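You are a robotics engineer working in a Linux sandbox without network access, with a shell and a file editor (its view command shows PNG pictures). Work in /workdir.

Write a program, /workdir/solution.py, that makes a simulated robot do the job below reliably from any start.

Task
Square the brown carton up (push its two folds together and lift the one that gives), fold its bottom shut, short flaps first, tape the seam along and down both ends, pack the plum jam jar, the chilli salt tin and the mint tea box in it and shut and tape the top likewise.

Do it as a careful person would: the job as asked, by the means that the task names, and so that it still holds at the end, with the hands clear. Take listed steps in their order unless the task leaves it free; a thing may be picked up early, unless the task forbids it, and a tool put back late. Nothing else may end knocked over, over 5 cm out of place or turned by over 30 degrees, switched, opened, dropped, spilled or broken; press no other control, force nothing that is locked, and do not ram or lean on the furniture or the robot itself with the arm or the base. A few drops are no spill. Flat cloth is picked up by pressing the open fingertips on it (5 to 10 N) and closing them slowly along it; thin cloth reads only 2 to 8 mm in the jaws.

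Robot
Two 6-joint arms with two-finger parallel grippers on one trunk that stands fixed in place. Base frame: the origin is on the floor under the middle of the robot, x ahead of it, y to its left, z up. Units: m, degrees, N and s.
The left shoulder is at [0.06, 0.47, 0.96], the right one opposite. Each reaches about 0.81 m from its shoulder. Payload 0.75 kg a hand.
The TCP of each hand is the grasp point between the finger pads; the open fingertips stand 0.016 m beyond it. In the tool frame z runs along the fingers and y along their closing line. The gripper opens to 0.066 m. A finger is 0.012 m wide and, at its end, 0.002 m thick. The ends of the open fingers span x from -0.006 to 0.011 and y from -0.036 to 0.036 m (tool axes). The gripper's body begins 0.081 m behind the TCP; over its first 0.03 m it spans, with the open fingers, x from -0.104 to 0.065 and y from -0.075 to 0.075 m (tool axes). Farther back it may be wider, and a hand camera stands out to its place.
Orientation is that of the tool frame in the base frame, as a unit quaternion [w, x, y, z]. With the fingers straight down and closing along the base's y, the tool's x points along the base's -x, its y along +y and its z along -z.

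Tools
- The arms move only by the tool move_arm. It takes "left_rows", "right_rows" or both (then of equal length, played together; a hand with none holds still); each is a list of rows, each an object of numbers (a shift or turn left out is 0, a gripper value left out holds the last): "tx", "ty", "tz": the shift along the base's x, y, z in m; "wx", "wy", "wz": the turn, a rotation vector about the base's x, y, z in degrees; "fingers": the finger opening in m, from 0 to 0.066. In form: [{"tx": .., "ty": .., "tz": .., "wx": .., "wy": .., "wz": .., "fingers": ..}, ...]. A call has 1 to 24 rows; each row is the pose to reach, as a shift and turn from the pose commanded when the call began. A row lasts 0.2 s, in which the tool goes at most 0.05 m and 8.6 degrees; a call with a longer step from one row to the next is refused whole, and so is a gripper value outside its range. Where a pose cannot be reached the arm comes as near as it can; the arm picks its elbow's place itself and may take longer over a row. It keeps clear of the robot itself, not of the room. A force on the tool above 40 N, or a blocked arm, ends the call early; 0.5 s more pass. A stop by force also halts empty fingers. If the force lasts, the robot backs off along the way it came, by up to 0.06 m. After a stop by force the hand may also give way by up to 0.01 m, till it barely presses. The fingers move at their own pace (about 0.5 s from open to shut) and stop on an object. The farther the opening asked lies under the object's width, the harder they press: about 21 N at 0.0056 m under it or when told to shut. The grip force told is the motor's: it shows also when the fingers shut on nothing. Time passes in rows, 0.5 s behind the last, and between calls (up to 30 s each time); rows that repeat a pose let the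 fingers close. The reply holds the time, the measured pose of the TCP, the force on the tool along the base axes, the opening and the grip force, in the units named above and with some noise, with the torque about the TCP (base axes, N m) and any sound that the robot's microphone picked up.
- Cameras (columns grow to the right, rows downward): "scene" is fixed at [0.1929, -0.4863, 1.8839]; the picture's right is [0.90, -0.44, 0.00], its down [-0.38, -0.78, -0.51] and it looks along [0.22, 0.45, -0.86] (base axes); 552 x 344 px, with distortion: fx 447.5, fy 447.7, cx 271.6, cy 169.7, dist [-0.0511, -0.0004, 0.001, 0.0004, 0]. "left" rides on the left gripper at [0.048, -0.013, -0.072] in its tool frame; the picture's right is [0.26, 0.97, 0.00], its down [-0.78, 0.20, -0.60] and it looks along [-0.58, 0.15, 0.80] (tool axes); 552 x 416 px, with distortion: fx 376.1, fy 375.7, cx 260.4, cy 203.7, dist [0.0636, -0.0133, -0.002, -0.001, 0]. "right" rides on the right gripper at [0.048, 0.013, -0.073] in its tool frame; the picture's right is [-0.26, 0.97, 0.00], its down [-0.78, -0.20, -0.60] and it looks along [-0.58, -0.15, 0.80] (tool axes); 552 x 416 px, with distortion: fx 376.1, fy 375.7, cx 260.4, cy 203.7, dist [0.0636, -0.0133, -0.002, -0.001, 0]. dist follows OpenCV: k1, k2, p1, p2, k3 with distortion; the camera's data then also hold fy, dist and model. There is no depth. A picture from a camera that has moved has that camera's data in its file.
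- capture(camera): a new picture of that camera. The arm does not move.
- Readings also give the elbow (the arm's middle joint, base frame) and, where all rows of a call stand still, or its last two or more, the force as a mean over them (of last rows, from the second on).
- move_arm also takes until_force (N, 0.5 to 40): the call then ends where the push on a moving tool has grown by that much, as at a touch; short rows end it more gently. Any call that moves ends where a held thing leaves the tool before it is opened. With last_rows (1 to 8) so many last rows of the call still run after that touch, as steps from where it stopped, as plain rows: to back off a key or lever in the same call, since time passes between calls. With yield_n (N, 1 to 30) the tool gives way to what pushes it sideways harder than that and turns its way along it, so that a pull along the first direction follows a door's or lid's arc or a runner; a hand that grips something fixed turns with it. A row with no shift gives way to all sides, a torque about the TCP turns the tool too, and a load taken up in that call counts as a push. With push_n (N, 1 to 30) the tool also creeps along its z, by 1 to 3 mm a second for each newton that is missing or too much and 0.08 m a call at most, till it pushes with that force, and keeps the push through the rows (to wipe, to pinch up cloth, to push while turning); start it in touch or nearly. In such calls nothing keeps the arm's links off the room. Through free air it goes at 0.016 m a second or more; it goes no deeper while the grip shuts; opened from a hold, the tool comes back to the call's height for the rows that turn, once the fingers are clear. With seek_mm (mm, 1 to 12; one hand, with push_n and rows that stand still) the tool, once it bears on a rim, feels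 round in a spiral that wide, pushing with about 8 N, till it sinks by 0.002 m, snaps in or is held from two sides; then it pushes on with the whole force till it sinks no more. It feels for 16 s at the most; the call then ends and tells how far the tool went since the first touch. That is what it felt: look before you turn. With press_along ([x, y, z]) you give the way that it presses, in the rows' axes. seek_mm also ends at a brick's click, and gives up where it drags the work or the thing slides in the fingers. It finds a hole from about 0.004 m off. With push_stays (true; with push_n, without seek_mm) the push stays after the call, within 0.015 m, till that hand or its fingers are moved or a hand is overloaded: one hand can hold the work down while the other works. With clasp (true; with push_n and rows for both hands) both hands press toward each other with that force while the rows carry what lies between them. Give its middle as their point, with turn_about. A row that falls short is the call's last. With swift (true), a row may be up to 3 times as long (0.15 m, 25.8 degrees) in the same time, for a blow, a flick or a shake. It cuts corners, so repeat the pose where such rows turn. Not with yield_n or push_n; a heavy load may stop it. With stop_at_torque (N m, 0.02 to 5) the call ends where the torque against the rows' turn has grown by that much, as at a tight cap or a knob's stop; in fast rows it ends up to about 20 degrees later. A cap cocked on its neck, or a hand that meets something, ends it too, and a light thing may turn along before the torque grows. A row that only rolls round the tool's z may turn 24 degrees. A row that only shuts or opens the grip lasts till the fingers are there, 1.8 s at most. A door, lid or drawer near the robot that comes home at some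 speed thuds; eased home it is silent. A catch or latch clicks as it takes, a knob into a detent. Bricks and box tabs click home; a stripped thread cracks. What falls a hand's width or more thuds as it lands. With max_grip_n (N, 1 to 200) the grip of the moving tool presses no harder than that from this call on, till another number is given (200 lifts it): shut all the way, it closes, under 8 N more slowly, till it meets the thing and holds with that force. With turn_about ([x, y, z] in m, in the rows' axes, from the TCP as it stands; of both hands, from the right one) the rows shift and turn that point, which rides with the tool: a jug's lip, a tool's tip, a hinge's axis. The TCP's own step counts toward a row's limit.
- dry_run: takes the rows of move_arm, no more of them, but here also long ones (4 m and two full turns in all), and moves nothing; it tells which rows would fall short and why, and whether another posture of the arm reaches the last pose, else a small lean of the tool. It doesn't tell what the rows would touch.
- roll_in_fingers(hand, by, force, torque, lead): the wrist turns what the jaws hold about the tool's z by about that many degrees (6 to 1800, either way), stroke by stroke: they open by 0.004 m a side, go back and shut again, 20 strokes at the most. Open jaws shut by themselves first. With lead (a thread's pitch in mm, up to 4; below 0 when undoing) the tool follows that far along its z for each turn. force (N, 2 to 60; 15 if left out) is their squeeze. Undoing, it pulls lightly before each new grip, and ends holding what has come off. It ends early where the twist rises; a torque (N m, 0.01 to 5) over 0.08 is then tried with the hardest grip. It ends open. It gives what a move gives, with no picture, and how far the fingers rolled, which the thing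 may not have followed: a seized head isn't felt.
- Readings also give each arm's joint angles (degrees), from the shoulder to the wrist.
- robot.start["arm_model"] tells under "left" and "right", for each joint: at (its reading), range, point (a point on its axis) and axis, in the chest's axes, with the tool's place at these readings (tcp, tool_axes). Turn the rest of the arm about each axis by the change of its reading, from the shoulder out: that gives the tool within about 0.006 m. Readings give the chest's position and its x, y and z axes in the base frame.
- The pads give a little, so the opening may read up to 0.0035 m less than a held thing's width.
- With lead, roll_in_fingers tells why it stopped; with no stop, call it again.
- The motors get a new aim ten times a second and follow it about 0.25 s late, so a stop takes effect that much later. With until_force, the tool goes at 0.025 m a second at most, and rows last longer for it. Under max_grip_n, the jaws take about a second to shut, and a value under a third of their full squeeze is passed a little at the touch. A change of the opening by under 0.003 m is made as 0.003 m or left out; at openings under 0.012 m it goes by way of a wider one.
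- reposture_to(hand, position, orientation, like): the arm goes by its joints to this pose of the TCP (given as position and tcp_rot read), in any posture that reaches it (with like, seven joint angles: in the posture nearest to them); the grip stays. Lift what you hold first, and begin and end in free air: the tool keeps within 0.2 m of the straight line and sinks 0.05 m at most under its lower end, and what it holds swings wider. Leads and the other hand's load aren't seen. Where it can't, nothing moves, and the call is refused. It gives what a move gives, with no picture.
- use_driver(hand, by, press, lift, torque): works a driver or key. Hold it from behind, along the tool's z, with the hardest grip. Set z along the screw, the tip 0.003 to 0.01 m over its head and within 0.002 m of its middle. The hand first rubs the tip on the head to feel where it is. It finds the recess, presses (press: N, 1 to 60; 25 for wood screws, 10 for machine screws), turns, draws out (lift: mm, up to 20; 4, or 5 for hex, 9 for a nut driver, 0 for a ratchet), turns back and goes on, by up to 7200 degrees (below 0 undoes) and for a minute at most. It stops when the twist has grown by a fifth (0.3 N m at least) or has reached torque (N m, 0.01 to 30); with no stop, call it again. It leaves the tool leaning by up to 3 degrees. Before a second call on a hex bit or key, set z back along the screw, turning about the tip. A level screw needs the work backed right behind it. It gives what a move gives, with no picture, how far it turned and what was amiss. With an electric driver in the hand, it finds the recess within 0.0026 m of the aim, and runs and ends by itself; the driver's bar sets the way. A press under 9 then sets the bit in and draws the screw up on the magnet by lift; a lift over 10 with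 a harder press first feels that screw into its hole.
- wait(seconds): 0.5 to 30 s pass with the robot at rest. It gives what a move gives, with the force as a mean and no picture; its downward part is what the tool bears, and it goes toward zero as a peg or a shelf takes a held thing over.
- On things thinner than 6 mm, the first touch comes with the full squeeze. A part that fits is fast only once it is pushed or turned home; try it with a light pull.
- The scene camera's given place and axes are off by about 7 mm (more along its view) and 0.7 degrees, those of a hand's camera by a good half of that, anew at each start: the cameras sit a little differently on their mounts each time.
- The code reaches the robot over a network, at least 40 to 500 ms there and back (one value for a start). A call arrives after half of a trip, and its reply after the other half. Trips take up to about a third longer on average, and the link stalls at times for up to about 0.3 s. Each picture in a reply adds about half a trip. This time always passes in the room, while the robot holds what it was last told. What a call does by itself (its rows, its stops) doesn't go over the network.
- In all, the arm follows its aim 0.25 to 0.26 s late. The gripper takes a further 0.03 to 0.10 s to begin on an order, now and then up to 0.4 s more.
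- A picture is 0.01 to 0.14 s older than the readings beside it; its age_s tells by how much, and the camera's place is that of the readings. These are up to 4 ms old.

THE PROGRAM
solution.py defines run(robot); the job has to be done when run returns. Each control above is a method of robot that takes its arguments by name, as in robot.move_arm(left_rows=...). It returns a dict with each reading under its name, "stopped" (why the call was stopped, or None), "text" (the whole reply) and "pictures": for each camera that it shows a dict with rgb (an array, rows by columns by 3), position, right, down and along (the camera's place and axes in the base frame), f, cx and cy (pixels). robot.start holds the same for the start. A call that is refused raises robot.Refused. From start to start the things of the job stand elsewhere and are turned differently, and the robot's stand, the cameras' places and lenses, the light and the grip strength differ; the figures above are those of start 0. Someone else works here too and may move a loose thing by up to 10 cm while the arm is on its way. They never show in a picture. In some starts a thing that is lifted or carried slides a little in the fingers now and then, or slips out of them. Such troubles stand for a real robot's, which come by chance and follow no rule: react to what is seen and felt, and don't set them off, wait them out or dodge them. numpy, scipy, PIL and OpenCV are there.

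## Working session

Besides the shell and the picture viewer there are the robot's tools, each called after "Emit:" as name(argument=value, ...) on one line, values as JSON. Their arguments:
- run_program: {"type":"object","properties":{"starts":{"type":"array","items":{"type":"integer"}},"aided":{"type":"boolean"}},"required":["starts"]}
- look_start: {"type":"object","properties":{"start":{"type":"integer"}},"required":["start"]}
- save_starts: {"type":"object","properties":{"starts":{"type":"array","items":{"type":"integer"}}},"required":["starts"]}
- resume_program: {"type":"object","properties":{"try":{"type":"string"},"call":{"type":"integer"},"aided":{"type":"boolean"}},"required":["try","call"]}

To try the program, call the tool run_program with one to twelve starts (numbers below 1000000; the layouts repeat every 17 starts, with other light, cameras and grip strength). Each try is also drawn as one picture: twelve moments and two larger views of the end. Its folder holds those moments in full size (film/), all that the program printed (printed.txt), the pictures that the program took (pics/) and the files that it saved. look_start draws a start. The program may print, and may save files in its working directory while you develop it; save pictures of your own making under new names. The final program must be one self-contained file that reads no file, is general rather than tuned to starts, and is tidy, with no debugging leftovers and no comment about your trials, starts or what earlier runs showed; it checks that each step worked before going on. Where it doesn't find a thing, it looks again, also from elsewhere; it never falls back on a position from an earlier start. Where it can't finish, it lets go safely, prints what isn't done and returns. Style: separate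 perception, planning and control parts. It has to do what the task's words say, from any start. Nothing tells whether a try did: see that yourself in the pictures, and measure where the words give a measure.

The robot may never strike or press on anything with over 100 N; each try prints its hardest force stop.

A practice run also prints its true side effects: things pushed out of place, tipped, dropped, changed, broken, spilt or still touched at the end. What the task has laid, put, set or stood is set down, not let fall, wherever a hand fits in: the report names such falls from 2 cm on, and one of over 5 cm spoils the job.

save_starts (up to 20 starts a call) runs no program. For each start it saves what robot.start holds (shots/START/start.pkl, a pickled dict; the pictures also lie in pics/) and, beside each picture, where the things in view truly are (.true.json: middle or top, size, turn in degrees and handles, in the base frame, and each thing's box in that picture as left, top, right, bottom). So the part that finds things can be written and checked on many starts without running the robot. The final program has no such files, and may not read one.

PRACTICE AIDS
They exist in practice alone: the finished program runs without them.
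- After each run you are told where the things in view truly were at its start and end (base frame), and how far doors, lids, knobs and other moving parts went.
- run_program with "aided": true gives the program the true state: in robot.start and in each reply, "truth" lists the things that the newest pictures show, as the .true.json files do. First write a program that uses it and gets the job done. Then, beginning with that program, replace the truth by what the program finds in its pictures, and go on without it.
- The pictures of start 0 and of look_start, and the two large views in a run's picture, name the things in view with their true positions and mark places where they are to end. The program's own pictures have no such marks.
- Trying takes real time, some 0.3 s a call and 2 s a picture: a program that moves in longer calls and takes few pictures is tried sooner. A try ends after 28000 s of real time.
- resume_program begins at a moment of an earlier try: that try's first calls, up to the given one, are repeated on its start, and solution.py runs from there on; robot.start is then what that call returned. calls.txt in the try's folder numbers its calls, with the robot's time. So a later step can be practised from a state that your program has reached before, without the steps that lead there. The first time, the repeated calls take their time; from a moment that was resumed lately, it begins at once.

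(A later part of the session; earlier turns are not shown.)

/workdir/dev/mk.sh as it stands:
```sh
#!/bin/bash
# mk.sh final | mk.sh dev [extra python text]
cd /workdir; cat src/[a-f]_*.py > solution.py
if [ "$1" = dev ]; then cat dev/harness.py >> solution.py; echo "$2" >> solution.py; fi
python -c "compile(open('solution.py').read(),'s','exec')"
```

```bash
cd /workdir; cat src/c_perception.py
```

```text
# ======================================================================================
# Perception
# ======================================================================================

SCENE = "scene"
STEP, DARK_LINE, DARKER_LEFT = range(3)         # how an edge looks in a picture
TURNS = 12                                      # directions in which edges are mapped
FAINT, BOLD = 0.03, 0.12                        # least contrast of an edge of card, and of a coloured thing

Edges = namedtuple("Edges", "points along kind contrast")
Match = namedtuple("Match", "index pixels normals tried")


@dataclass(frozen=True)
class Camera:
    position: np.ndarray
    axes: np.ndarray                            # right, down and along, as columns
    focal: np.ndarray
    middle: np.ndarray
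    distortion: np.ndarray

    def project(self, points):
        local = (points - self.position) @ self.axes
        depth = np.maximum(local[..., 2], 1e-3)
        x, y = local[..., 0] / depth, local[..., 1] / depth
        k1, k2, p1, p2 = self.distortion[:4]
        r2 = np.minimum(x * x + y * y, 1.5)
        scale = 1 + r2 * (k1 + r2 * k2)
        return np.stack([x * scale + 2 * p1 * x * y + p2 * (r2 + 2 * x * x),
                         y * scale + 2 * p2 * x * y + p1 * (r2 + 2 * y * y)], -1) * self.focal + self.middle

    def moved(self, shift, turn, about):
        return replace(self, position=about + shift + turn @ (self.position - about), axes=turn @ self.axes)


def sample(image, pixels):
    """The image's values at any array of pixels; zero outside it."""
    flat = pixels.reshape(-1, 2).astype(np.float32)
    rows = np.vstack([flat, np.zeros((-len(flat) % 1024, 2), np.float32)]).reshape(-1, 1024, 2)
    values = cv2.remap(image, rows, None, cv2.INTER_LINEAR)
    return values.reshape(-1, *image.shape[2:])[:len(flat)].reshape(pixels.shape[:-1] + image.shape[2:])


def blur(image, sigma):
    return cv2.GaussianBlur(image, (0, 0), sigma)


class View:
    """A picture, where its camera is, and which of its pixels the robot does not hide."""

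    def __init__(self, name, picture, joints, errors, hiding):
        self.name, self.joints = name, joints
        u, _, v = np.linalg.svd(np.column_stack([picture["right"], picture["down"], picture["along"]]))
        self.given = Camera(vec(*picture["position"]), u @ v, vec(picture["f"], picture.get("fy", picture["f"])),
                            vec(picture["cx"], picture["cy"]), vec(*picture.get("dist", np.zeros(5))))
        self.camera = self.corrected(errors)
        self.log = blur(np.log(picture["rgb"].astype(np.float32) + 12), 0.7)
        free = np.ones(self.log.shape[:2], np.uint8)
        for part in hiding:
            ahead = part[(part - self.camera.position) @ self.camera.axes[:, 2] > 0.015]
            if len(ahead) > 2:
                cv2.fillConvexPoly(free, cv2.convexHull(self.camera.project(ahead).astype(np.int32)), 0)
        margin = 7 if name == SCENE else 31
        self.free = cv2.erode(free, np.ones((margin, margin))).astype(np.float32)

    def corrected(self, errors):
        """The camera, given the errors (mm and degrees) of its mount and of its arm's joints and place."""
        camera = self.given
        camera = camera.moved(camera.axes @ errors[:3] / 1000, from_rotvec(camera.axes @ errors[3:6]), camera.position)
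        if self.name == SCENE:
            return camera
        read, true = forward(self.name, self.joints), forward(self.name, self.joints + errors[6:12])
        return camera.moved(true.p - read.p + errors[12:] / 1000, true.R @ read.R.T, read.p)

    def scale(self, point):
        """Pixels to the metre at a point."""
        return self.camera.focal[0] / np.linalg.norm(point - self.camera.position)

    def sees(self, points, boxes=()):
        """Which points are in the picture, with neither the robot nor a box before them."""
        seen = sample(self.free, self.camera.project(points)) > 0.99
        for box in boxes:
            start = (points - box.centre) @ box.axes
            ray = (self.camera.position - points) @ box.axes + 1e-12
            ends = (np.stack([-box.half, box.half])[:, None] * 0.999 - start) / ray
            enter, leave = ends.min(0).max(1), ends.max(0).min(1)
            seen &= (enter > leave) | (leave * np.linalg.norm(ray, axis=1) < 0.001)
        return seen

    def tints(self, points):
        """How much redder than green, and greener than blue, the picture is at points than the table is."""
        table = TABLE * Z + table_grid((0.3, -0.5), (0.7, 0.55), 0.02)
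        wood = sample(self.log, self.camera.project(table[self.sees(table)]))
        wood = np.median(wood, 0) if len(wood) > 40 else vec(0.33, 0.2, 0)
        return -np.diff(sample(self.log, self.camera.project(points)) - wood, axis=-1)

    def edge_maps(self, slack, contrast):
        """How much an edge of each direction stands out within so many pixels of each pixel."""
        smooth = blur(self.log, max(0.6, slack / 4))
        dx, dy = (cv2.Sobel(smooth, -1, *order) / 8 for order in ((1, 0), (0, 1)))
        xx, xy, yy = (blur((a * b).sum(2), max(1.0, slack / 3)) for a, b in ((dx, dx), (dx, dy), (dy, dy)))
        size = np.sqrt(np.hypot(xx - yy, 2 * xy))
        strength = size / (size + 0.4 * contrast / max(1.0, slack / 4)) * self.free
        direction = np.degrees(np.arctan2(2 * xy, xx - yy)) / 2
        maps = []
        for turn in np.arange(TURNS) * 180 / TURNS:
            found = blur((strength * np.exp(-(wrap(direction - turn, 180) / 14) ** 2)).astype(np.float32), slack / 2)
            maps.append((found - blur(found, 3 * slack)) * self.free)
        return np.vstack(maps)


def line_edges(segments, contrast):
    """Edges from (start, end, kind) triples."""
    rows = []
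    for start, end, kind in segments:
        start, run = vec(*start), vec(*end) - start
        count = max(2, round(np.linalg.norm(run) / 0.008))
        rows += [(start + run * (index + 0.5) / count, unit(run), kind, contrast) for index in range(count)]
    return Edges(*map(np.array, zip(*rows)))


def circle_segments(centre, radius, kind, count=16):
    corners = [vec(*centre) + rz(360 * index / count) @ X * radius * 1.012 for index in range(count + 1)]
    return [(start, end, kind) for start, end in zip(corners, corners[1:])]


def placed(edges, origin, axes):
    return edges._replace(points=origin + edges.points @ axes.T, along=edges.along @ axes.T)


def picked(edges, index):
    return Edges(*(field[index] for field in edges))


def flat_edges():
    """Outline, slots and creases of the flat carton's upper layer."""
    def at(x, y):
        return x, y, FLAT_TOP - TABLE - 0.035 * max(y - 0.03, 0)

    segments = [(at(-0.04, 0.03), at(0.04, 0.03), DARK_LINE)]
    for s in (1, -1):
        near, far = sorted((s * 0.055, s * 0.115))
        segments += [(at(s * 0.1235, -0.175), at(s * 0.1235, 0.025), STEP),
                     (at(near, -0.177), at(far, -0.177), STEP), (at(near, 0.177), at(far, 0.177), STEP),
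                     (at(near, 0.027), at(far, 0.027), DARKER_LEFT), (at(far, 0.033), at(near, 0.033), DARKER_LEFT),
                     (at(s * LONG_CREASE, -0.175), at(s * LONG_CREASE, 0.025), DARK_LINE),
                     (at(s * SHORT_CREASE, 0.035), at(s * SHORT_CREASE, 0.175), DARK_LINE)]
    return line_edges(segments, FAINT)


FLAT_EDGES = flat_edges()


def image_normals(camera, edges):
    """Pixels of the edge points, and the unit vectors to the left of the edges there."""
    pixels = camera.project(edges.points)
    along = camera.project(edges.points + 0.001 * edges.along) - pixels
    along /= np.linalg.norm(along, axis=-1, keepdims=True) + 1e-9
    return pixels, along[..., ::-1] * (1, -1)


def match_edges(view, edges, boxes, reach):
    """Finds each visible edge point within so many pixels across its edge."""
    index = np.flatnonzero(view.sees(edges.points, boxes))
    if not len(index):
        return Match(index, np.zeros((0, 2)), np.zeros((0, 2)), 0)
    edges = picked(edges, index)
    pixels, normals = image_normals(view.camera, edges)
    wide = int(np.clip(0.0035 * view.scale(edges.points.mean(0)), 2, 5))
    across, along = np.arange(-reach - wide, reach + wide + 1), np.arange(-wide, wide + 1)
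    grid = (pixels[:, None, None] + across[:, None, None] * normals[:, None, None]
            + along[:, None] * (normals[:, ::-1] * (1, -1))[:, None, None])
    colour = sample(view.log, grid).mean(2)
    light, count = colour.mean(2), 2 * reach + 1
    change = colour[:, wide + 1:][:, :count] - colour[:, wide - 1:][:, :count]
    line = (light[:, :count] + light[:, -count:]) / 2 - light[:, wide:-wide]
    response = np.choose(edges.kind[:, None], [np.linalg.norm(change, axis=2), line, -change.mean(2)])
    best = (response * (1 - 0.5 * np.linspace(-1, 1, count) ** 2)).argmax(1)
    before, peak, after = (response[np.arange(len(best)), np.clip(best + k, 0, count - 1)] for k in (-1, 0, 1))
    offset = best - reach + np.clip(0.5 * (before - after) / np.minimum(before - 2 * peak + after, -1e-6), -1, 1)
    free = sample(view.free, grid[:, :, wide]).min(1) > 0.99
    good = free & (best > 0) & (best < count - 1) & (peak > edges.contrast)
    return Match(index[good], (pixels + normals * offset[:, None])[good], normals[good], free.sum())


def fit_edges(views, model, spread, reaches, camera=lambda view, values: view.camera):
    """Fits values, zero beforehand give or take their spread, so that a model's edges lie on those in the views.

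    model(values) gives edges and the boxes that may hide them. Returns the values, their uncertainty,
    and for each view how many edge points were confirmed and how many were looked for.
    """
    values = np.zeros(len(spread))

    def misses(values):
        points = model(values)[0].points
        return [((camera(view, values).project(points[match.index]) - match.pixels) * match.normals).sum(1)
                for view, match in zip(views, matches)]

    for reach in reaches:
        edges, boxes = model(values)
        matches = [match_edges(view, edges, boxes, max(2, round(reach * (0.5 if view.name == SCENE else 1))))
                   for view in views]
        noise = np.concatenate([np.full(len(match.index), max(0.8, reach / 4) * (0.6 if view.name == SCENE else 1))
                                for view, match in zip(views, matches)])
        miss = np.concatenate(misses(values)) / noise
        slopes = np.column_stack([(np.concatenate(misses(values + 0.01 * step)) / noise - miss) / 0.01
                                  for step in np.diag(spread)])
        change = np.zeros(len(spread))
        for softness in (1e4, 300, 30, 6, 2, 1, 1, 1):
            weighted = slopes.T / (1 + (miss + slopes @ change) ** 2 / softness) / 4
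            covariance = np.linalg.inv(weighted @ slopes + np.eye(len(spread)))
            change = -covariance @ (weighted @ miss + values / spread)
        values = values + change * spread
        for view in views:
            view.camera = camera(view, values)
    counts = [((np.abs(miss) < (1.0 if view.name == SCENE else 2.0)).sum(), match.tried)
              for view, miss, match in zip(views, misses(values), matches)]
    return values, np.sqrt(np.diag(covariance)) * spread, np.array(counts)


def edge_scores(view, maps, edges, shifts):
    """How well a view's edge maps bear out edges, for each of many shifts of them."""
    normals = image_normals(view.camera, edges)[1]
    turn = np.round(np.degrees(np.arctan2(normals[:, 1], normals[:, 0])) * TURNS / 180).astype(int) % TURNS
    pixels = view.camera.project(edges.points + shifts[:, None])
    height = view.free.shape[0]
    inside = (pixels[..., 1] > 0) & (pixels[..., 1] < height - 1)
    pixels[..., 1] += turn * height
    return (sample(maps, pixels) * inside).sum(1)


def table_grid(low, high, step):
    return np.array(list(product(np.arange(low[0], high[0] + 1e-6, step), np.arange(low[1], high[1] + 1e-6, step), [0])))


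def nudged(thing, values):
    """The thing shifted by the first two values and turned by the third."""
    return replace(thing, centre=thing.centre + vec(*values[:2], 0), yaw=wrap(thing.yaw + values[2]))


def search(views, shape, thing, shifts, turns, step, keep, weights=1):
    """The few best poses, all unlike each other, among weighted shifts and turns of a thing with that shape."""
    scores = np.zeros((len(turns), len(shifts)))
    for view in views:
        maps = view.edge_maps(max(1.5, 0.7 * step * view.scale(thing.centre)), shape(thing)[0].contrast.min())
        for row, turn in zip(scores, turns):
            edges, boxes = shape(nudged(thing, (0, 0, turn)))
            edges = picked(edges, slice(None, None, 2))
            if boxes:
                edges = picked(edges, view.sees(edges.points, boxes))
            if len(edges.points):
                row += edge_scores(view, maps, edges, shifts)
    scores *= weights
    found = []
    for _ in range(keep):
        turn, shift = np.unravel_index(scores.argmax(), scores.shape)
        found.append(nudged(thing, (*shifts[shift, :2], turns[turn])))
        scores[np.ix_(np.abs(wrap(turns - turns[turn])) < 13, np.linalg.norm(shifts - shifts[shift], axis=1) < 2.5 * step)] = -9
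    return found


def flat_shape(flat):
    return placed(FLAT_EDGES, flat.centre, flat.axes), ()


def fit_pose(views, shape, thing, reaches=(8, 6, 4, 3)):
    """The thing moved onto its edges in the views, and the share of its edge points that confirm it."""
    values, _, counts = fit_edges(views, lambda values: shape(nudged(thing, values)), vec(0.01, 0.01, 5), reaches)
    return nudged(thing, values), counts[:, 0].sum() / max(counts[:, 1].sum(), 0.5 * len(shape(thing)[0].points))


def find_flat(views):
    """The flat carton anywhere on the table."""
    guesses = search(views, flat_shape, Flat(TABLE * Z, 0), table_grid((0.26, -0.2), (0.62, 0.3), 0.01),
                     np.arange(-180, 180, 4.0), 0.01, 6)
    return max((fit_pose(views, flat_shape, guess) for guess in guesses), key=lambda fit: fit[1])


HAND_SPREAD = vec(4, 4, 4, 0.45, 0.45, 0.45, 1, 1, 1, 3, 3, 4, 2.5, 2.5, 1.5)
ERROR_SPREAD = {SCENE: vec(6, 6, 9, 0.7, 0.7, 0.7), LEFT: HAND_SPREAD, RIGHT: HAND_SPREAD}


def register(view, flat):
    """Moves a hand's camera to where it sees the flat carton as its picture does. Tells how well that went."""
    fits, given = [], view.camera
    for guess in search([view], flat_shape, flat, table_grid((-0.06, -0.06), (0.06, 0.06), 0.006),
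                        np.arange(-14, 14.1, 2), 0.008, 3):
        view.camera = first = given.moved(flat.centre - guess.centre, rz(flat.yaw - guess.yaw), guess.centre)
        counts = fit_edges([view], lambda values: flat_shape(flat), vec(0.01, 0.01, 0.015, 4, 4, 4), (14, 10, 7, 5, 4),
                           lambda _, values: first.moved(values[:3], from_rotvec(values[3:]), flat.centre))[2][0]
        fits.append((counts[0] / max(counts[1], 80), view.camera))
        view.camera = given
    share, view.camera = max(fits, key=lambda fit: fit[0])
    return share


def calibrate(scene, hand_views, flat):
    """Errors of the cameras' mounts and of the joints, and the true place of the flat carton that all views show."""
    views = [scene] + [view for view in hand_views if register(view, flat) > 0.55]
    ends = np.cumsum([3] + [len(spread) for spread in ERROR_SPREAD.values()])

    def errors(values):
        return dict(zip(ERROR_SPREAD, np.split(values, ends)[1:]))

    values, _, counts = fit_edges(views, lambda values: flat_shape(nudged(flat, values)),
                                  np.r_[0.03, 0.03, 3, np.concatenate(list(ERROR_SPREAD.values()))], (5, 10, 6, 4, 4),
                                  lambda view, values: view.corrected(errors(values)[view.name]))
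    agreeing = [view.name for view, (good, tried) in zip(views, counts) if good > 0.5 * tried]
    if SCENE not in agreeing or min(map(agreeing.count, SIDE)) < 5:
        raise Trouble("the views of the flat carton do not agree")
    return errors(values), nudged(flat, values)
```

```bash
cd /workdir; cat src/c_perception2.py; cat dev/lib.py; cat dev/ed.py
```

```text
def gun_edges():
    """Rims of the roll, its core and the roller, and the edges of the handle."""
    rim = GUN_ROLL + 0.024 * Z
    segments = (circle_segments(rim, 0.0535, STEP, 20) + circle_segments(rim, 0.0363, DARK_LINE, 20)
                + circle_segments(0.024 * Z, 0.0125, STEP, 6))
    segments += [((-0.288, y, z), (-0.172, y, z), STEP) for y in (0.023, 0.044) for z in (0.0155, -0.0155)]
    segments += [((x, 0.026, 0.014), (x, 0.041, 0.014), STEP) for x in (-0.294, -0.167)]
    return line_edges(segments, BOLD)


GUN_EDGES = gun_edges()
GUN_RED = (0.74, -0.11)
GUN_RED_SPOTS = np.array([vec(x, 0.0335, 0.015) for x in np.linspace(-0.28, -0.18, 6)]
                         + [GUN_ROLL + rz(turn) @ vec(0.024, 0, 0.024) for turn in range(0, 360, 60)])


def gun_shape(gun):
    handle = gun.boxes()[1]
    return placed(GUN_EDGES, gun.centre, gun.axes), [handle._replace(half=handle.half - 0.002)]


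def top_shape(thing):
    """Rim of the top of a thing to pack."""
    half = thing.item.half
    sides = [(rz(turn) @ vec(half, -half, 0), rz(turn) @ vec(half, half, 0), STEP) for turn in range(0, 360, 90)]
    rim = line_edges(sides if thing.item.square else circle_segments(0 * Z, half, STEP), BOLD)
    return placed(rim, thing.centre, thing.axes), ()


def panel_edges(faces, ticks):
    """Sides and end of a panel whose half sizes are one, on some of its faces."""
    def spread(count):
        return (np.arange(count) + 0.5) * 2 / count - 1

    rows = [(vec(side, up, face), Y, STEP, FAINT) for face in faces for side in (-1, 1) for up in spread(6)]
    rows += [(vec(along, 1, face), X, STEP, FAINT) for face in faces for along in spread(ticks)]
    return Edges(*map(np.array, zip(*rows)))


WALL_EDGES, FLAP_EDGES = panel_edges((-1,), 12), panel_edges((-1, 1), 12)


def panel_shape(box, edges):
    return placed(edges._replace(points=edges.points * box.half), box.centre, box.axes)


def carton_shape(carton):
    boxes = carton.panels()
    parts = [panel_shape(box, WALL_EDGES if index < 4 else FLAP_EDGES) for index, box in enumerate(boxes)]
    edges = Edges(*map(np.concatenate, zip(*parts)))
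    if carton.taped:
        local = (edges.points - carton.centre) @ carton.axes
        edges = picked(edges, (np.abs(local[:, 0]) > 0.028) | (local[:, 2] < 0))
    return edges, boxes


def shifts_within(radius, step):
    grid = table_grid((-radius, -radius), (radius, radius), step)
    return grid[np.linalg.norm(grid, axis=1) <= radius + 1e-6]


def best_fit(fits):
    return max(fits, key=lambda fit: fit[1])


def find_near(views, shape, thing, radius, turn):
    """The thing within that many metres and degrees of where it was, and how well the views confirm it."""
    step = float(np.clip(radius / 8, 0.004, 0.008))
    guesses = search(views, shape, thing, shifts_within(radius, step), np.linspace(-turn, turn, 2 * round(turn / 4) + 1),
                     step, 2 if radius < 0.05 else 5)
    return best_fit(fit_pose(views, shape, guess, (12, 8, 6, 4)) for guess in guesses)


def likeness(views, tint, spots, places):
    """How well the views show a tint at all of some spots round each of many places, from 0 to 1."""
    total, count = 0, 1e-3
    for view in views:
        points = places[:, None] + spots
        red, green = np.moveaxis(view.tints(points) - tint, -1, 0)
        seen = view.sees(points.reshape(-1, 3)).reshape(red.shape)
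        total += (seen * np.exp(-((red - 0.3 * green) / (0.11 + 0.15 * abs(tint[0]))) ** 2 - (green / 0.4) ** 2)).sum(1)
        count += seen.sum(1)
    return total / np.maximum(count, len(spots) / 2)


def find_gun(views, gun, radius, turn):
    """The tape gun, by its red parts and its edges, within that many metres and degrees of where it was."""
    def redness(gun, shifts):
        return likeness(views, GUN_RED, GUN_RED_SPOTS @ gun.axes.T, gun.centre + shifts) ** 2

    step = float(np.clip(radius / 8, 0.004, 0.008))
    shifts, turns = shifts_within(radius, step), np.arange(-turn, turn + 1, 4.0)
    guesses = search(views, gun_shape, gun, shifts, turns, step, 3,
                     np.array([redness(nudged(gun, (0, 0, angle)), shifts) for angle in turns]))
    fits = [fit_pose(views, gun_shape, guess, (14, 10, 6, 4)) for guess in guesses]
    return best_fit((found, min(share, redness(found, np.zeros((1, 3)))[0] * 2)) for found, share in fits)


def find_standing(views, thing, radius):
    """A thing to pack, by its tint and its rim, within that many metres of where it was."""
    def alike(places):
        return likeness(views, thing.item.tint, np.array([rz(turn) @ X * 0.018 for turn in range(0, 360, 30)]), places)

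    step = 0.004 if radius < 0.15 else 0.006
    shifts = shifts_within(radius, step)
    turns = np.arange(-45, 45, 7.5) if thing.item.square else np.zeros(1)
    guesses = search(views, top_shape, thing, shifts, turns, step, 4, alike(thing.centre + shifts))
    fits = [fit_pose(views, top_shape, guess, (14, 10, 6, 4)) for guess in guesses]
    return best_fit((found, share * alike(found.centre[None])[0] ** 0.3) for found, share in fits)


def bent(carton, values):
    """The carton nudged by three values, sheared by the fourth, and with its upper flaps turned by the rest."""
    shear = carton.shear + values[3]
    rise = HALF_SHORT * (cosd(shear) - cosd(carton.shear)) * (carton.attitude == "lying")
    moved = nudged(carton, values)
    return replace(moved, centre=moved.centre + rise * Z, shear=shear, upper=tuple(carton.upper + values[4:]))


def scan_flaps(views, carton):
    """The carton with each upper flap at the angle, within its play, that the views bear out best."""
    maps = [view.edge_maps(max(1.5, 0.003 * view.scale(carton.centre)), FAINT) for view in views]

    def score(option):
        boxes = option.panels()
        edges = panel_shape(boxes[4 + wall], FLAP_EDGES)
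        seen = [picked(edges, view.sees(edges.points, boxes)) for view in views]
        return sum(edge_scores(*parts, np.zeros((1, 3)))[0] for parts in zip(views, maps, seen) if len(parts[2].points))

    for wall in (INNER, OUTER, FAR, NEAR):
        turns = sorted(np.arange(-carton.play[wall], carton.play[wall] + 1, 4.0), key=abs)
        carton = max((bent(carton, np.eye(8)[4 + wall] * turn) for turn in turns), key=score)
    return carton


def find_carton(views, carton, radius):
    """The carton, flat or squared, within that many metres of where it was, and how well the views confirm it."""
    turn = 8 if radius < 0.05 else 40
    if carton.attitude == "flat":
        return find_near(views, flat_shape, carton, radius, turn)
    carton = scan_flaps(views, find_near(views, carton_shape, carton, radius, turn)[0])
    values, _, counts = fit_edges(views, lambda values: carton_shape(bent(carton, values)),
                                  vec(0.01, 0.01, 4, 4, *np.clip(carton.play, 0.5, 5)), (10, 8, 6, 4))
    return bent(carton, values), counts[:, 0].sum() / max(counts[:, 1].sum(), 100)


def find_roller(view, roller, axes):
    """The roller, by the leading half of its black end, level with where it is thought to be; and how sure that is."""
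    rim = np.array([rz(turn) @ X for turn in range(-170, 11, 12)]) @ axes.T
    light = view.log.mean(2)
    for radius, step, width in ((0.022, 0.002, 0.0022), (0.004, 0.0005, 0.001)):
        places = roller + shifts_within(radius, step)
        inner, outer = (view.camera.project(places[:, None] - 0.026 * axes[:, 2] + rim * (0.011 + side * width))
                        for side in (-1, 1))
        seen = np.minimum(sample(view.free, inner), sample(view.free, outer)) > 0.99
        scores = (np.clip((sample(light, outer) - sample(light, inner)) / 0.7, 0, 1) * seen).mean(1)
        roller = places[scores.argmax()]
    return roller, scores.max()


def find_seam(view, carton):
    """The shut carton, moved across onto its dark seam and its inner edge in a close view; and how sure that is."""
    def lines(turn, across, width):
        line = np.outer(np.arange(-0.09, 0.09, 0.004), rz(turn) @ Y) + vec(across, -0.02, 0)
        points = carton.on_top(0, 0) + (line + np.add.outer(shifts, (-width, 0, width))[..., None, None] * X) @ carton.axes.T
        pixels = view.camera.project(points)
        return np.moveaxis(sample(view.log, pixels), 1, 0), sample(view.free, pixels).min(1) > 0.99

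    shifts, fits = np.arange(-0.02, 0.02, 0.0003), []
    for turn in np.arange(-3, 3.1, 0.5):
        (before, on, after), _ = lines(turn, 0, 0.0012)
        seam = np.clip((np.minimum(before, after) - on).mean(-1) / 0.3, 0, 1).sum(1)
        (before, _, after), seen = lines(turn, -HALF_SHORT - 0.0015, 0.002)
        edge = (np.clip(np.linalg.norm(after - before, axis=-1) / 0.25, 0, 1) * seen).sum(1)
        scores = seam + 0.5 * edge
        fits.append((replace(carton, centre=carton.point(shifts[scores.argmax()], 0, 0)), scores.max() / 12))
    return best_fit(fits)


def find_bare(views, carton):
    """Which spots of the tape's path have the colour of the card on either side of it, in all views."""
    wall, depths = HALF_LONG + BOARD / 2, (0.018, 0.03, 0.042)
    parts = {"near end": [(-wall, -depth) for depth in depths], "far end": [(wall, -depth) for depth in depths],
             "near half": [(-along, 0) for along in np.arange(0.01, 0.1, 0.02)],
             "far half": [(along, 0) for along in np.arange(0.01, 0.1, 0.02)]}
    body = Box(carton.centre, carton.axes, vec(HALF_SHORT, HALF_LONG, LONG_CREASE))

    def unlike(view, spot):
        points = np.array([carton.on_top(side * across, *spot) for side in (-1, 1) for across in (0.008, 0.014, 0.036, 0.042)])
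        colours = sample(view.log, view.camera.project(points)).reshape(2, 2, 2, 3).mean(2)
        change = colours[:, 0] - colours[:, 1]
        return (np.linalg.norm(np.diff(change), axis=1) + 0.2 * np.abs(change.mean(1))).min() * view.sees(points, [body]).all()

    return {part: sum(max(unlike(view, spot) for view in views) < 0.045 for spot in spots) for part, spots in parts.items()}


class Eyes:
    """Takes pictures and knows the errors of the cameras."""

    def __init__(self, robot, arms):
        self.robot, self.arms = robot, arms
        self.errors = {name: np.zeros(len(spread)) for name, spread in ERROR_SPREAD.items()}

    def view(self, name, hiding=SIDE):
        picture = self.robot.capture(camera=name)["pictures"][name]
        parts = [part for hand in hiding for part in self.arms.parts(hand)]
        return View(name, picture, None if name == SCENE else self.arms.read(name), self.errors[name], parts)

    def views(self, hands):
        return [self.view(name) for name in (SCENE, *hands)]
import glob,pickle,json,os,sys,time
for f in sorted(glob.glob('/workdir/src/[a-f]_*.py')): exec(compile(open(f).read(),f,'exec'))
np.set_printoptions(precision=3,suppress=True,linewidth=200)
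def truths(n):
    T={}
    for f in glob.glob(f'/workdir/shots/{n}/pics/*.true.json'):
        t=json.load(open(f)); T.update({a['name']:a for a in (t if isinstance(t,list) else t['things'])})
    return T
def true_flat(T):
    for k,d in (('back wall',-.075),('left wall',.105),('right wall',-.105)):
        w=T.get('brown carton '+k)
        if w:
            yaw=heading(-vec(*w['axis'])); return Flat(vec(*w['centre'][:2],TABLE)-rz(yaw)@vec(0,d,0),yaw)
def true_gun(T):
    g=T.get('red tape gun')
    if g: return Gun(vec(*g['centre'])+rz(g['yaw'])@vec(.1415,-.0505,0),g['yaw'])
def true_items(T):
    return {i.name:Standing(vec(*T[i.name]['centre'][:2],T[i.name]['foot_top_z'][1]),wrap(T[i.name]['yaw'],90),i) for i in ITEMS if i.name in T}
def save(ims,cols=3,scale=1.,out='/workdir/tmp/m.png'):
    ims=[cv2.resize(np.ascontiguousarray(i),None,fx=scale,fy=scale,interpolation=cv2.INTER_CUBIC if scale>1 else cv2.INTER_AREA) for i in ims]
    h=max(i.shape[0] for i in ims); w=max(i.shape[1] for i in ims); W=np.zeros((h*((len(ims)+cols-1)//cols),w*min(cols,len(ims)),3),'u1')
    for k,i in enumerate(ims): W[k//cols*h:k//cols*h+i.shape[0],k%cols*w:k%cols*w+i.shape[1]]=i if i.ndim==3 else i[...,None]
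    cv2.imwrite(out,W[...,::-1])
def start(n): return pickle.load(open(f'/workdir/shots/{n}/start.pkl','rb'))
def load(run):
    L=pickle.load(open(glob.glob(f'/workdir/runs/{run}*/log.pkl')[0],'rb'))
    for v in L: v['picture']['rgb']=cv2.imdecode(v.pop('jpg'),1); v['T']={t['name']:t for t in v['truth'] or []}
    return L
ERR0={LEFT:np.zeros(15),RIGHT:np.zeros(15),'scene':np.zeros(6)}
def mkview(v,E=ERR0):
    r=v['reply']; q={h:np.delete(r[h+'_joint angles'],2) for h in SIDE}
    parts=[p for h in SIDE for p in arm_parts(h,q[h]+E[h][6:12],r[h+'_gripper_width'])]
    w=View(v['camera'],v['picture'],q.get(v['camera']),E[v['camera']],parts); w.rgb=v['picture']['rgb']; return w
def draw(w,edges=None,boxes=(),k=1,col=(0,255,0)):
    im=cv2.resize(w.rgb,None,fx=k,fy=k,interpolation=cv2.INTER_CUBIC); m=cv2.resize(w.free,None,fx=k,fy=k)<.5; im[m]=im[m]*.7+vec(0,0,70)
    if edges is not None:
        for u in w.camera.project(edges.points[w.sees(edges.points,boxes)]): cv2.circle(im,tuple(np.round((u+.5)*k-.5).astype(int)),1,col,-1)
    return im if w.name=='scene' else im[::-1,::-1]
def startview(n,cam='scene'):
    s=start(n); return mkview(dict(camera=cam,picture=s['pictures'][cam],reply=s))
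RUNS62=(102,105,109,110,113,117)
def load62(n):
    L=load(f'062_start{n}'); E=pickle.load(open(f'/workdir/tmp/E{n}.pkl','rb')); T={}
    for v in L: T.update(v['T'])
    return L,E,T
def st(v): return eval(v['state'],dict(globals(),array=np.array))
def lview(v):
    d,arms,E=st(v); return mkview(v,E)
def pics(run,idx,cols=3,scale=1.):
    L=load(run); save([L[i]['picture']['rgb'] if L[i]['camera']=='scene' else L[i]['picture']['rgb'][::-1,::-1] for i in idx],cols,scale); return L
def sub(path, a, b, count=1):
    s=open(path).read(); assert a in s, (path, a[:60]); open(path,'w').write(s.replace(a,b,count))
def cut(path, a, b, new):
    s=open(path).read(); i=s.index(a); j=s.index(b,i); open(path,'w').write(s[:i]+new+s[j:])
A,B,C1,C,D1,D,E_,F=['/workdir/src/'+n+'.py' for n in 'a_geometry b_models c_perception c_perception2 d_planning d_planning2 e_control f_job'.split()]
H='/workdir/dev/harness.py'
```

```bash
cd /workdir; nproc; ls runs | tail -8; dev/mk.sh dev "
RESUME=('063_start9',115); SUBST=True
def CODE(j):
    for n, step in j.steps()[3:]: step()
"
```

```text
2
063_start7
063_start9
064_start9
065_start9
066_start0
067_start9
068_start9
069_start9
```

Emit:
resume_program(try="063_start9", call=115, aided=true)

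```text
start 9: the program ran to its end; ended at 528 s after 141 calls; force stops 0; side effects: none; picture: runs/070_start9/film.png
truly, at the start (base frame, m): brown carton middle [0.415, 0.07, 0.742], turned -90.0 degrees; plum jam jar middle [0.583, -0.303, 0.775], turned 97.0 degrees; brown carton inside top [0.372, 0.07, 0.818], turned -90.0 degrees; chilli salt tin middle [0.494, -0.313, 0.77], turned 97.0 degrees; mint tea box middle [0.404, -0.324, 0.777], turned 97.0 degrees; brown carton left bottom flap middle [0.332, 0.1, 0.748], turned to 0.0 degrees (shut 90.0, open 0.0); brown carton front bottom flap middle [0.328, 0.07, 0.742], turned to 0.0 degrees (shut 90.0, open 0.0); brown carton left wall middle [0.415, 0.1, 0.748], turned to 2.0 degrees (shut 90.0, open 0.0); pantry tray middle [0.494, -0.313, 0.746], turned 97.0 degrees; brown carton right wall middle [0.414, -0.11, 0.744], turned to 2.0 degrees (shut 90.0, open 0.0); brown carton left top flap middle [0.497, 0.1, 0.748], turned to 0.0 degrees (shut 90.0, open 0.0); brown carton front top flap middle [0.501, 0.07, 0.742], turned to 0.0 degrees (shut 90.0, open 0.0); brown carton back wall middle [0.414, -0.08, 0.751], turned to 178.0 degrees (shut 90.0, open 0.0); brown carton back bottom flap middle [0.328, -0.08, 0.751], turned to 0.0 degrees (shut 90.0, open 0.0); brown carton back top flap middle [0.501, -0.08, 0.751], turned to 0.0 degrees (shut 90.0, open 0.0); red tape gun middle [0.456, 0.35, 0.769], turned 0.0 degrees
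truly, at the end (base frame, m): brown carton middle [0.311, 0.073, 0.864], turned -129.0 degrees; plum jam jar middle [0.583, -0.303, 0.775], turned 97.0 degrees; brown carton inside top [0.371, 0.025, 0.906], turned -129.0 degrees; chilli salt tin middle [0.494, -0.313, 0.77], turned 97.0 degrees; mint tea box middle [0.404, -0.324, 0.777], turned 97.0 degrees; brown carton left bottom flap middle [0.416, 0.079, 0.906], turned to 93.1 degrees (shut 90.0, open 0.0); brown carton left wall middle [0.44, 0.109, 0.864], turned to 91.4 degrees (shut 90.0, open 0.0); brown carton right wall middle [0.305, -0.057, 0.864], turned to 91.4 degrees (shut 90.0, open 0.0); brown carton right bottom flap middle [0.328, -0.027, 0.906], turned to 93.1 degrees (shut 90.0, open 0.0); brown carton front bottom flap middle [0.335, 0.054, 0.936], turned to 52.0 degrees (shut 90.0, open 0.0); brown carton back bottom flap middle [0.409, -0.002, 0.935], turned to 53.8 degrees (shut 90.0, open 0.0); brown carton left top flap middle [0.44, 0.109, 0.782], turned to 0.0 degrees (shut 90.0, open 0.0); brown carton right top flap middle [0.305, -0.057, 0.782], turned to -0.0 degrees (shut 90.0, open 0.0); brown carton back wall middle [0.433, -0.021, 0.864], turned to 88.6 degrees (shut 90.0, open 0.0); brown carton front top flap middle [0.312, 0.072, 0.778], turned to 2.0 degrees (shut 90.0, open 0.0); brown carton back top flap middle [0.433, -0.021, 0.778], turned to 0.4 degrees (shut 90.0, open 0.0)
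truly, parts that move: brown carton left bottom flap turns from 90 (shut) to 0 (open) degrees: 0 at the start, -0.4 to 155.5 on the way, 93.1 at the end; brown carton front bottom flap turns from 90 (shut) to 0 (open) degrees: 0 at the start, 0 to 90.5 on the way, 52 at the end; brown carton left wall turns from 90 (shut) to 0 (open) degrees: 2 at the start, 2 to 135 on the way, 91.4 at the end; brown carton right wall turns from 90 (shut) to 0 (open) degrees: 2 at the start, 2 to 135 on the way, 91.4 at the end; brown carton left top flap turns from 90 (shut) to 0 (open) degrees: 0 at the start, 0 to 0 on the way, 0 at the end; brown carton front top flap turns from 90 (shut) to 0 (open) degrees: 0 at the start, 0 to 5.4 on the way, 2 at the end; brown carton back wall turns from 90 (shut) to 0 (open) degrees: 178 at the start, 45 to 178 on the way, 88.6 at the end; brown carton back bottom flap turns from 90 (shut) to 0 (open) degrees: 0 at the start, 0 to 91.1 on the way, 53.8 at the end
EXC run/CODE/close_bottom/close/check_tape/require Trouble('tape is lacking at the far end')
```

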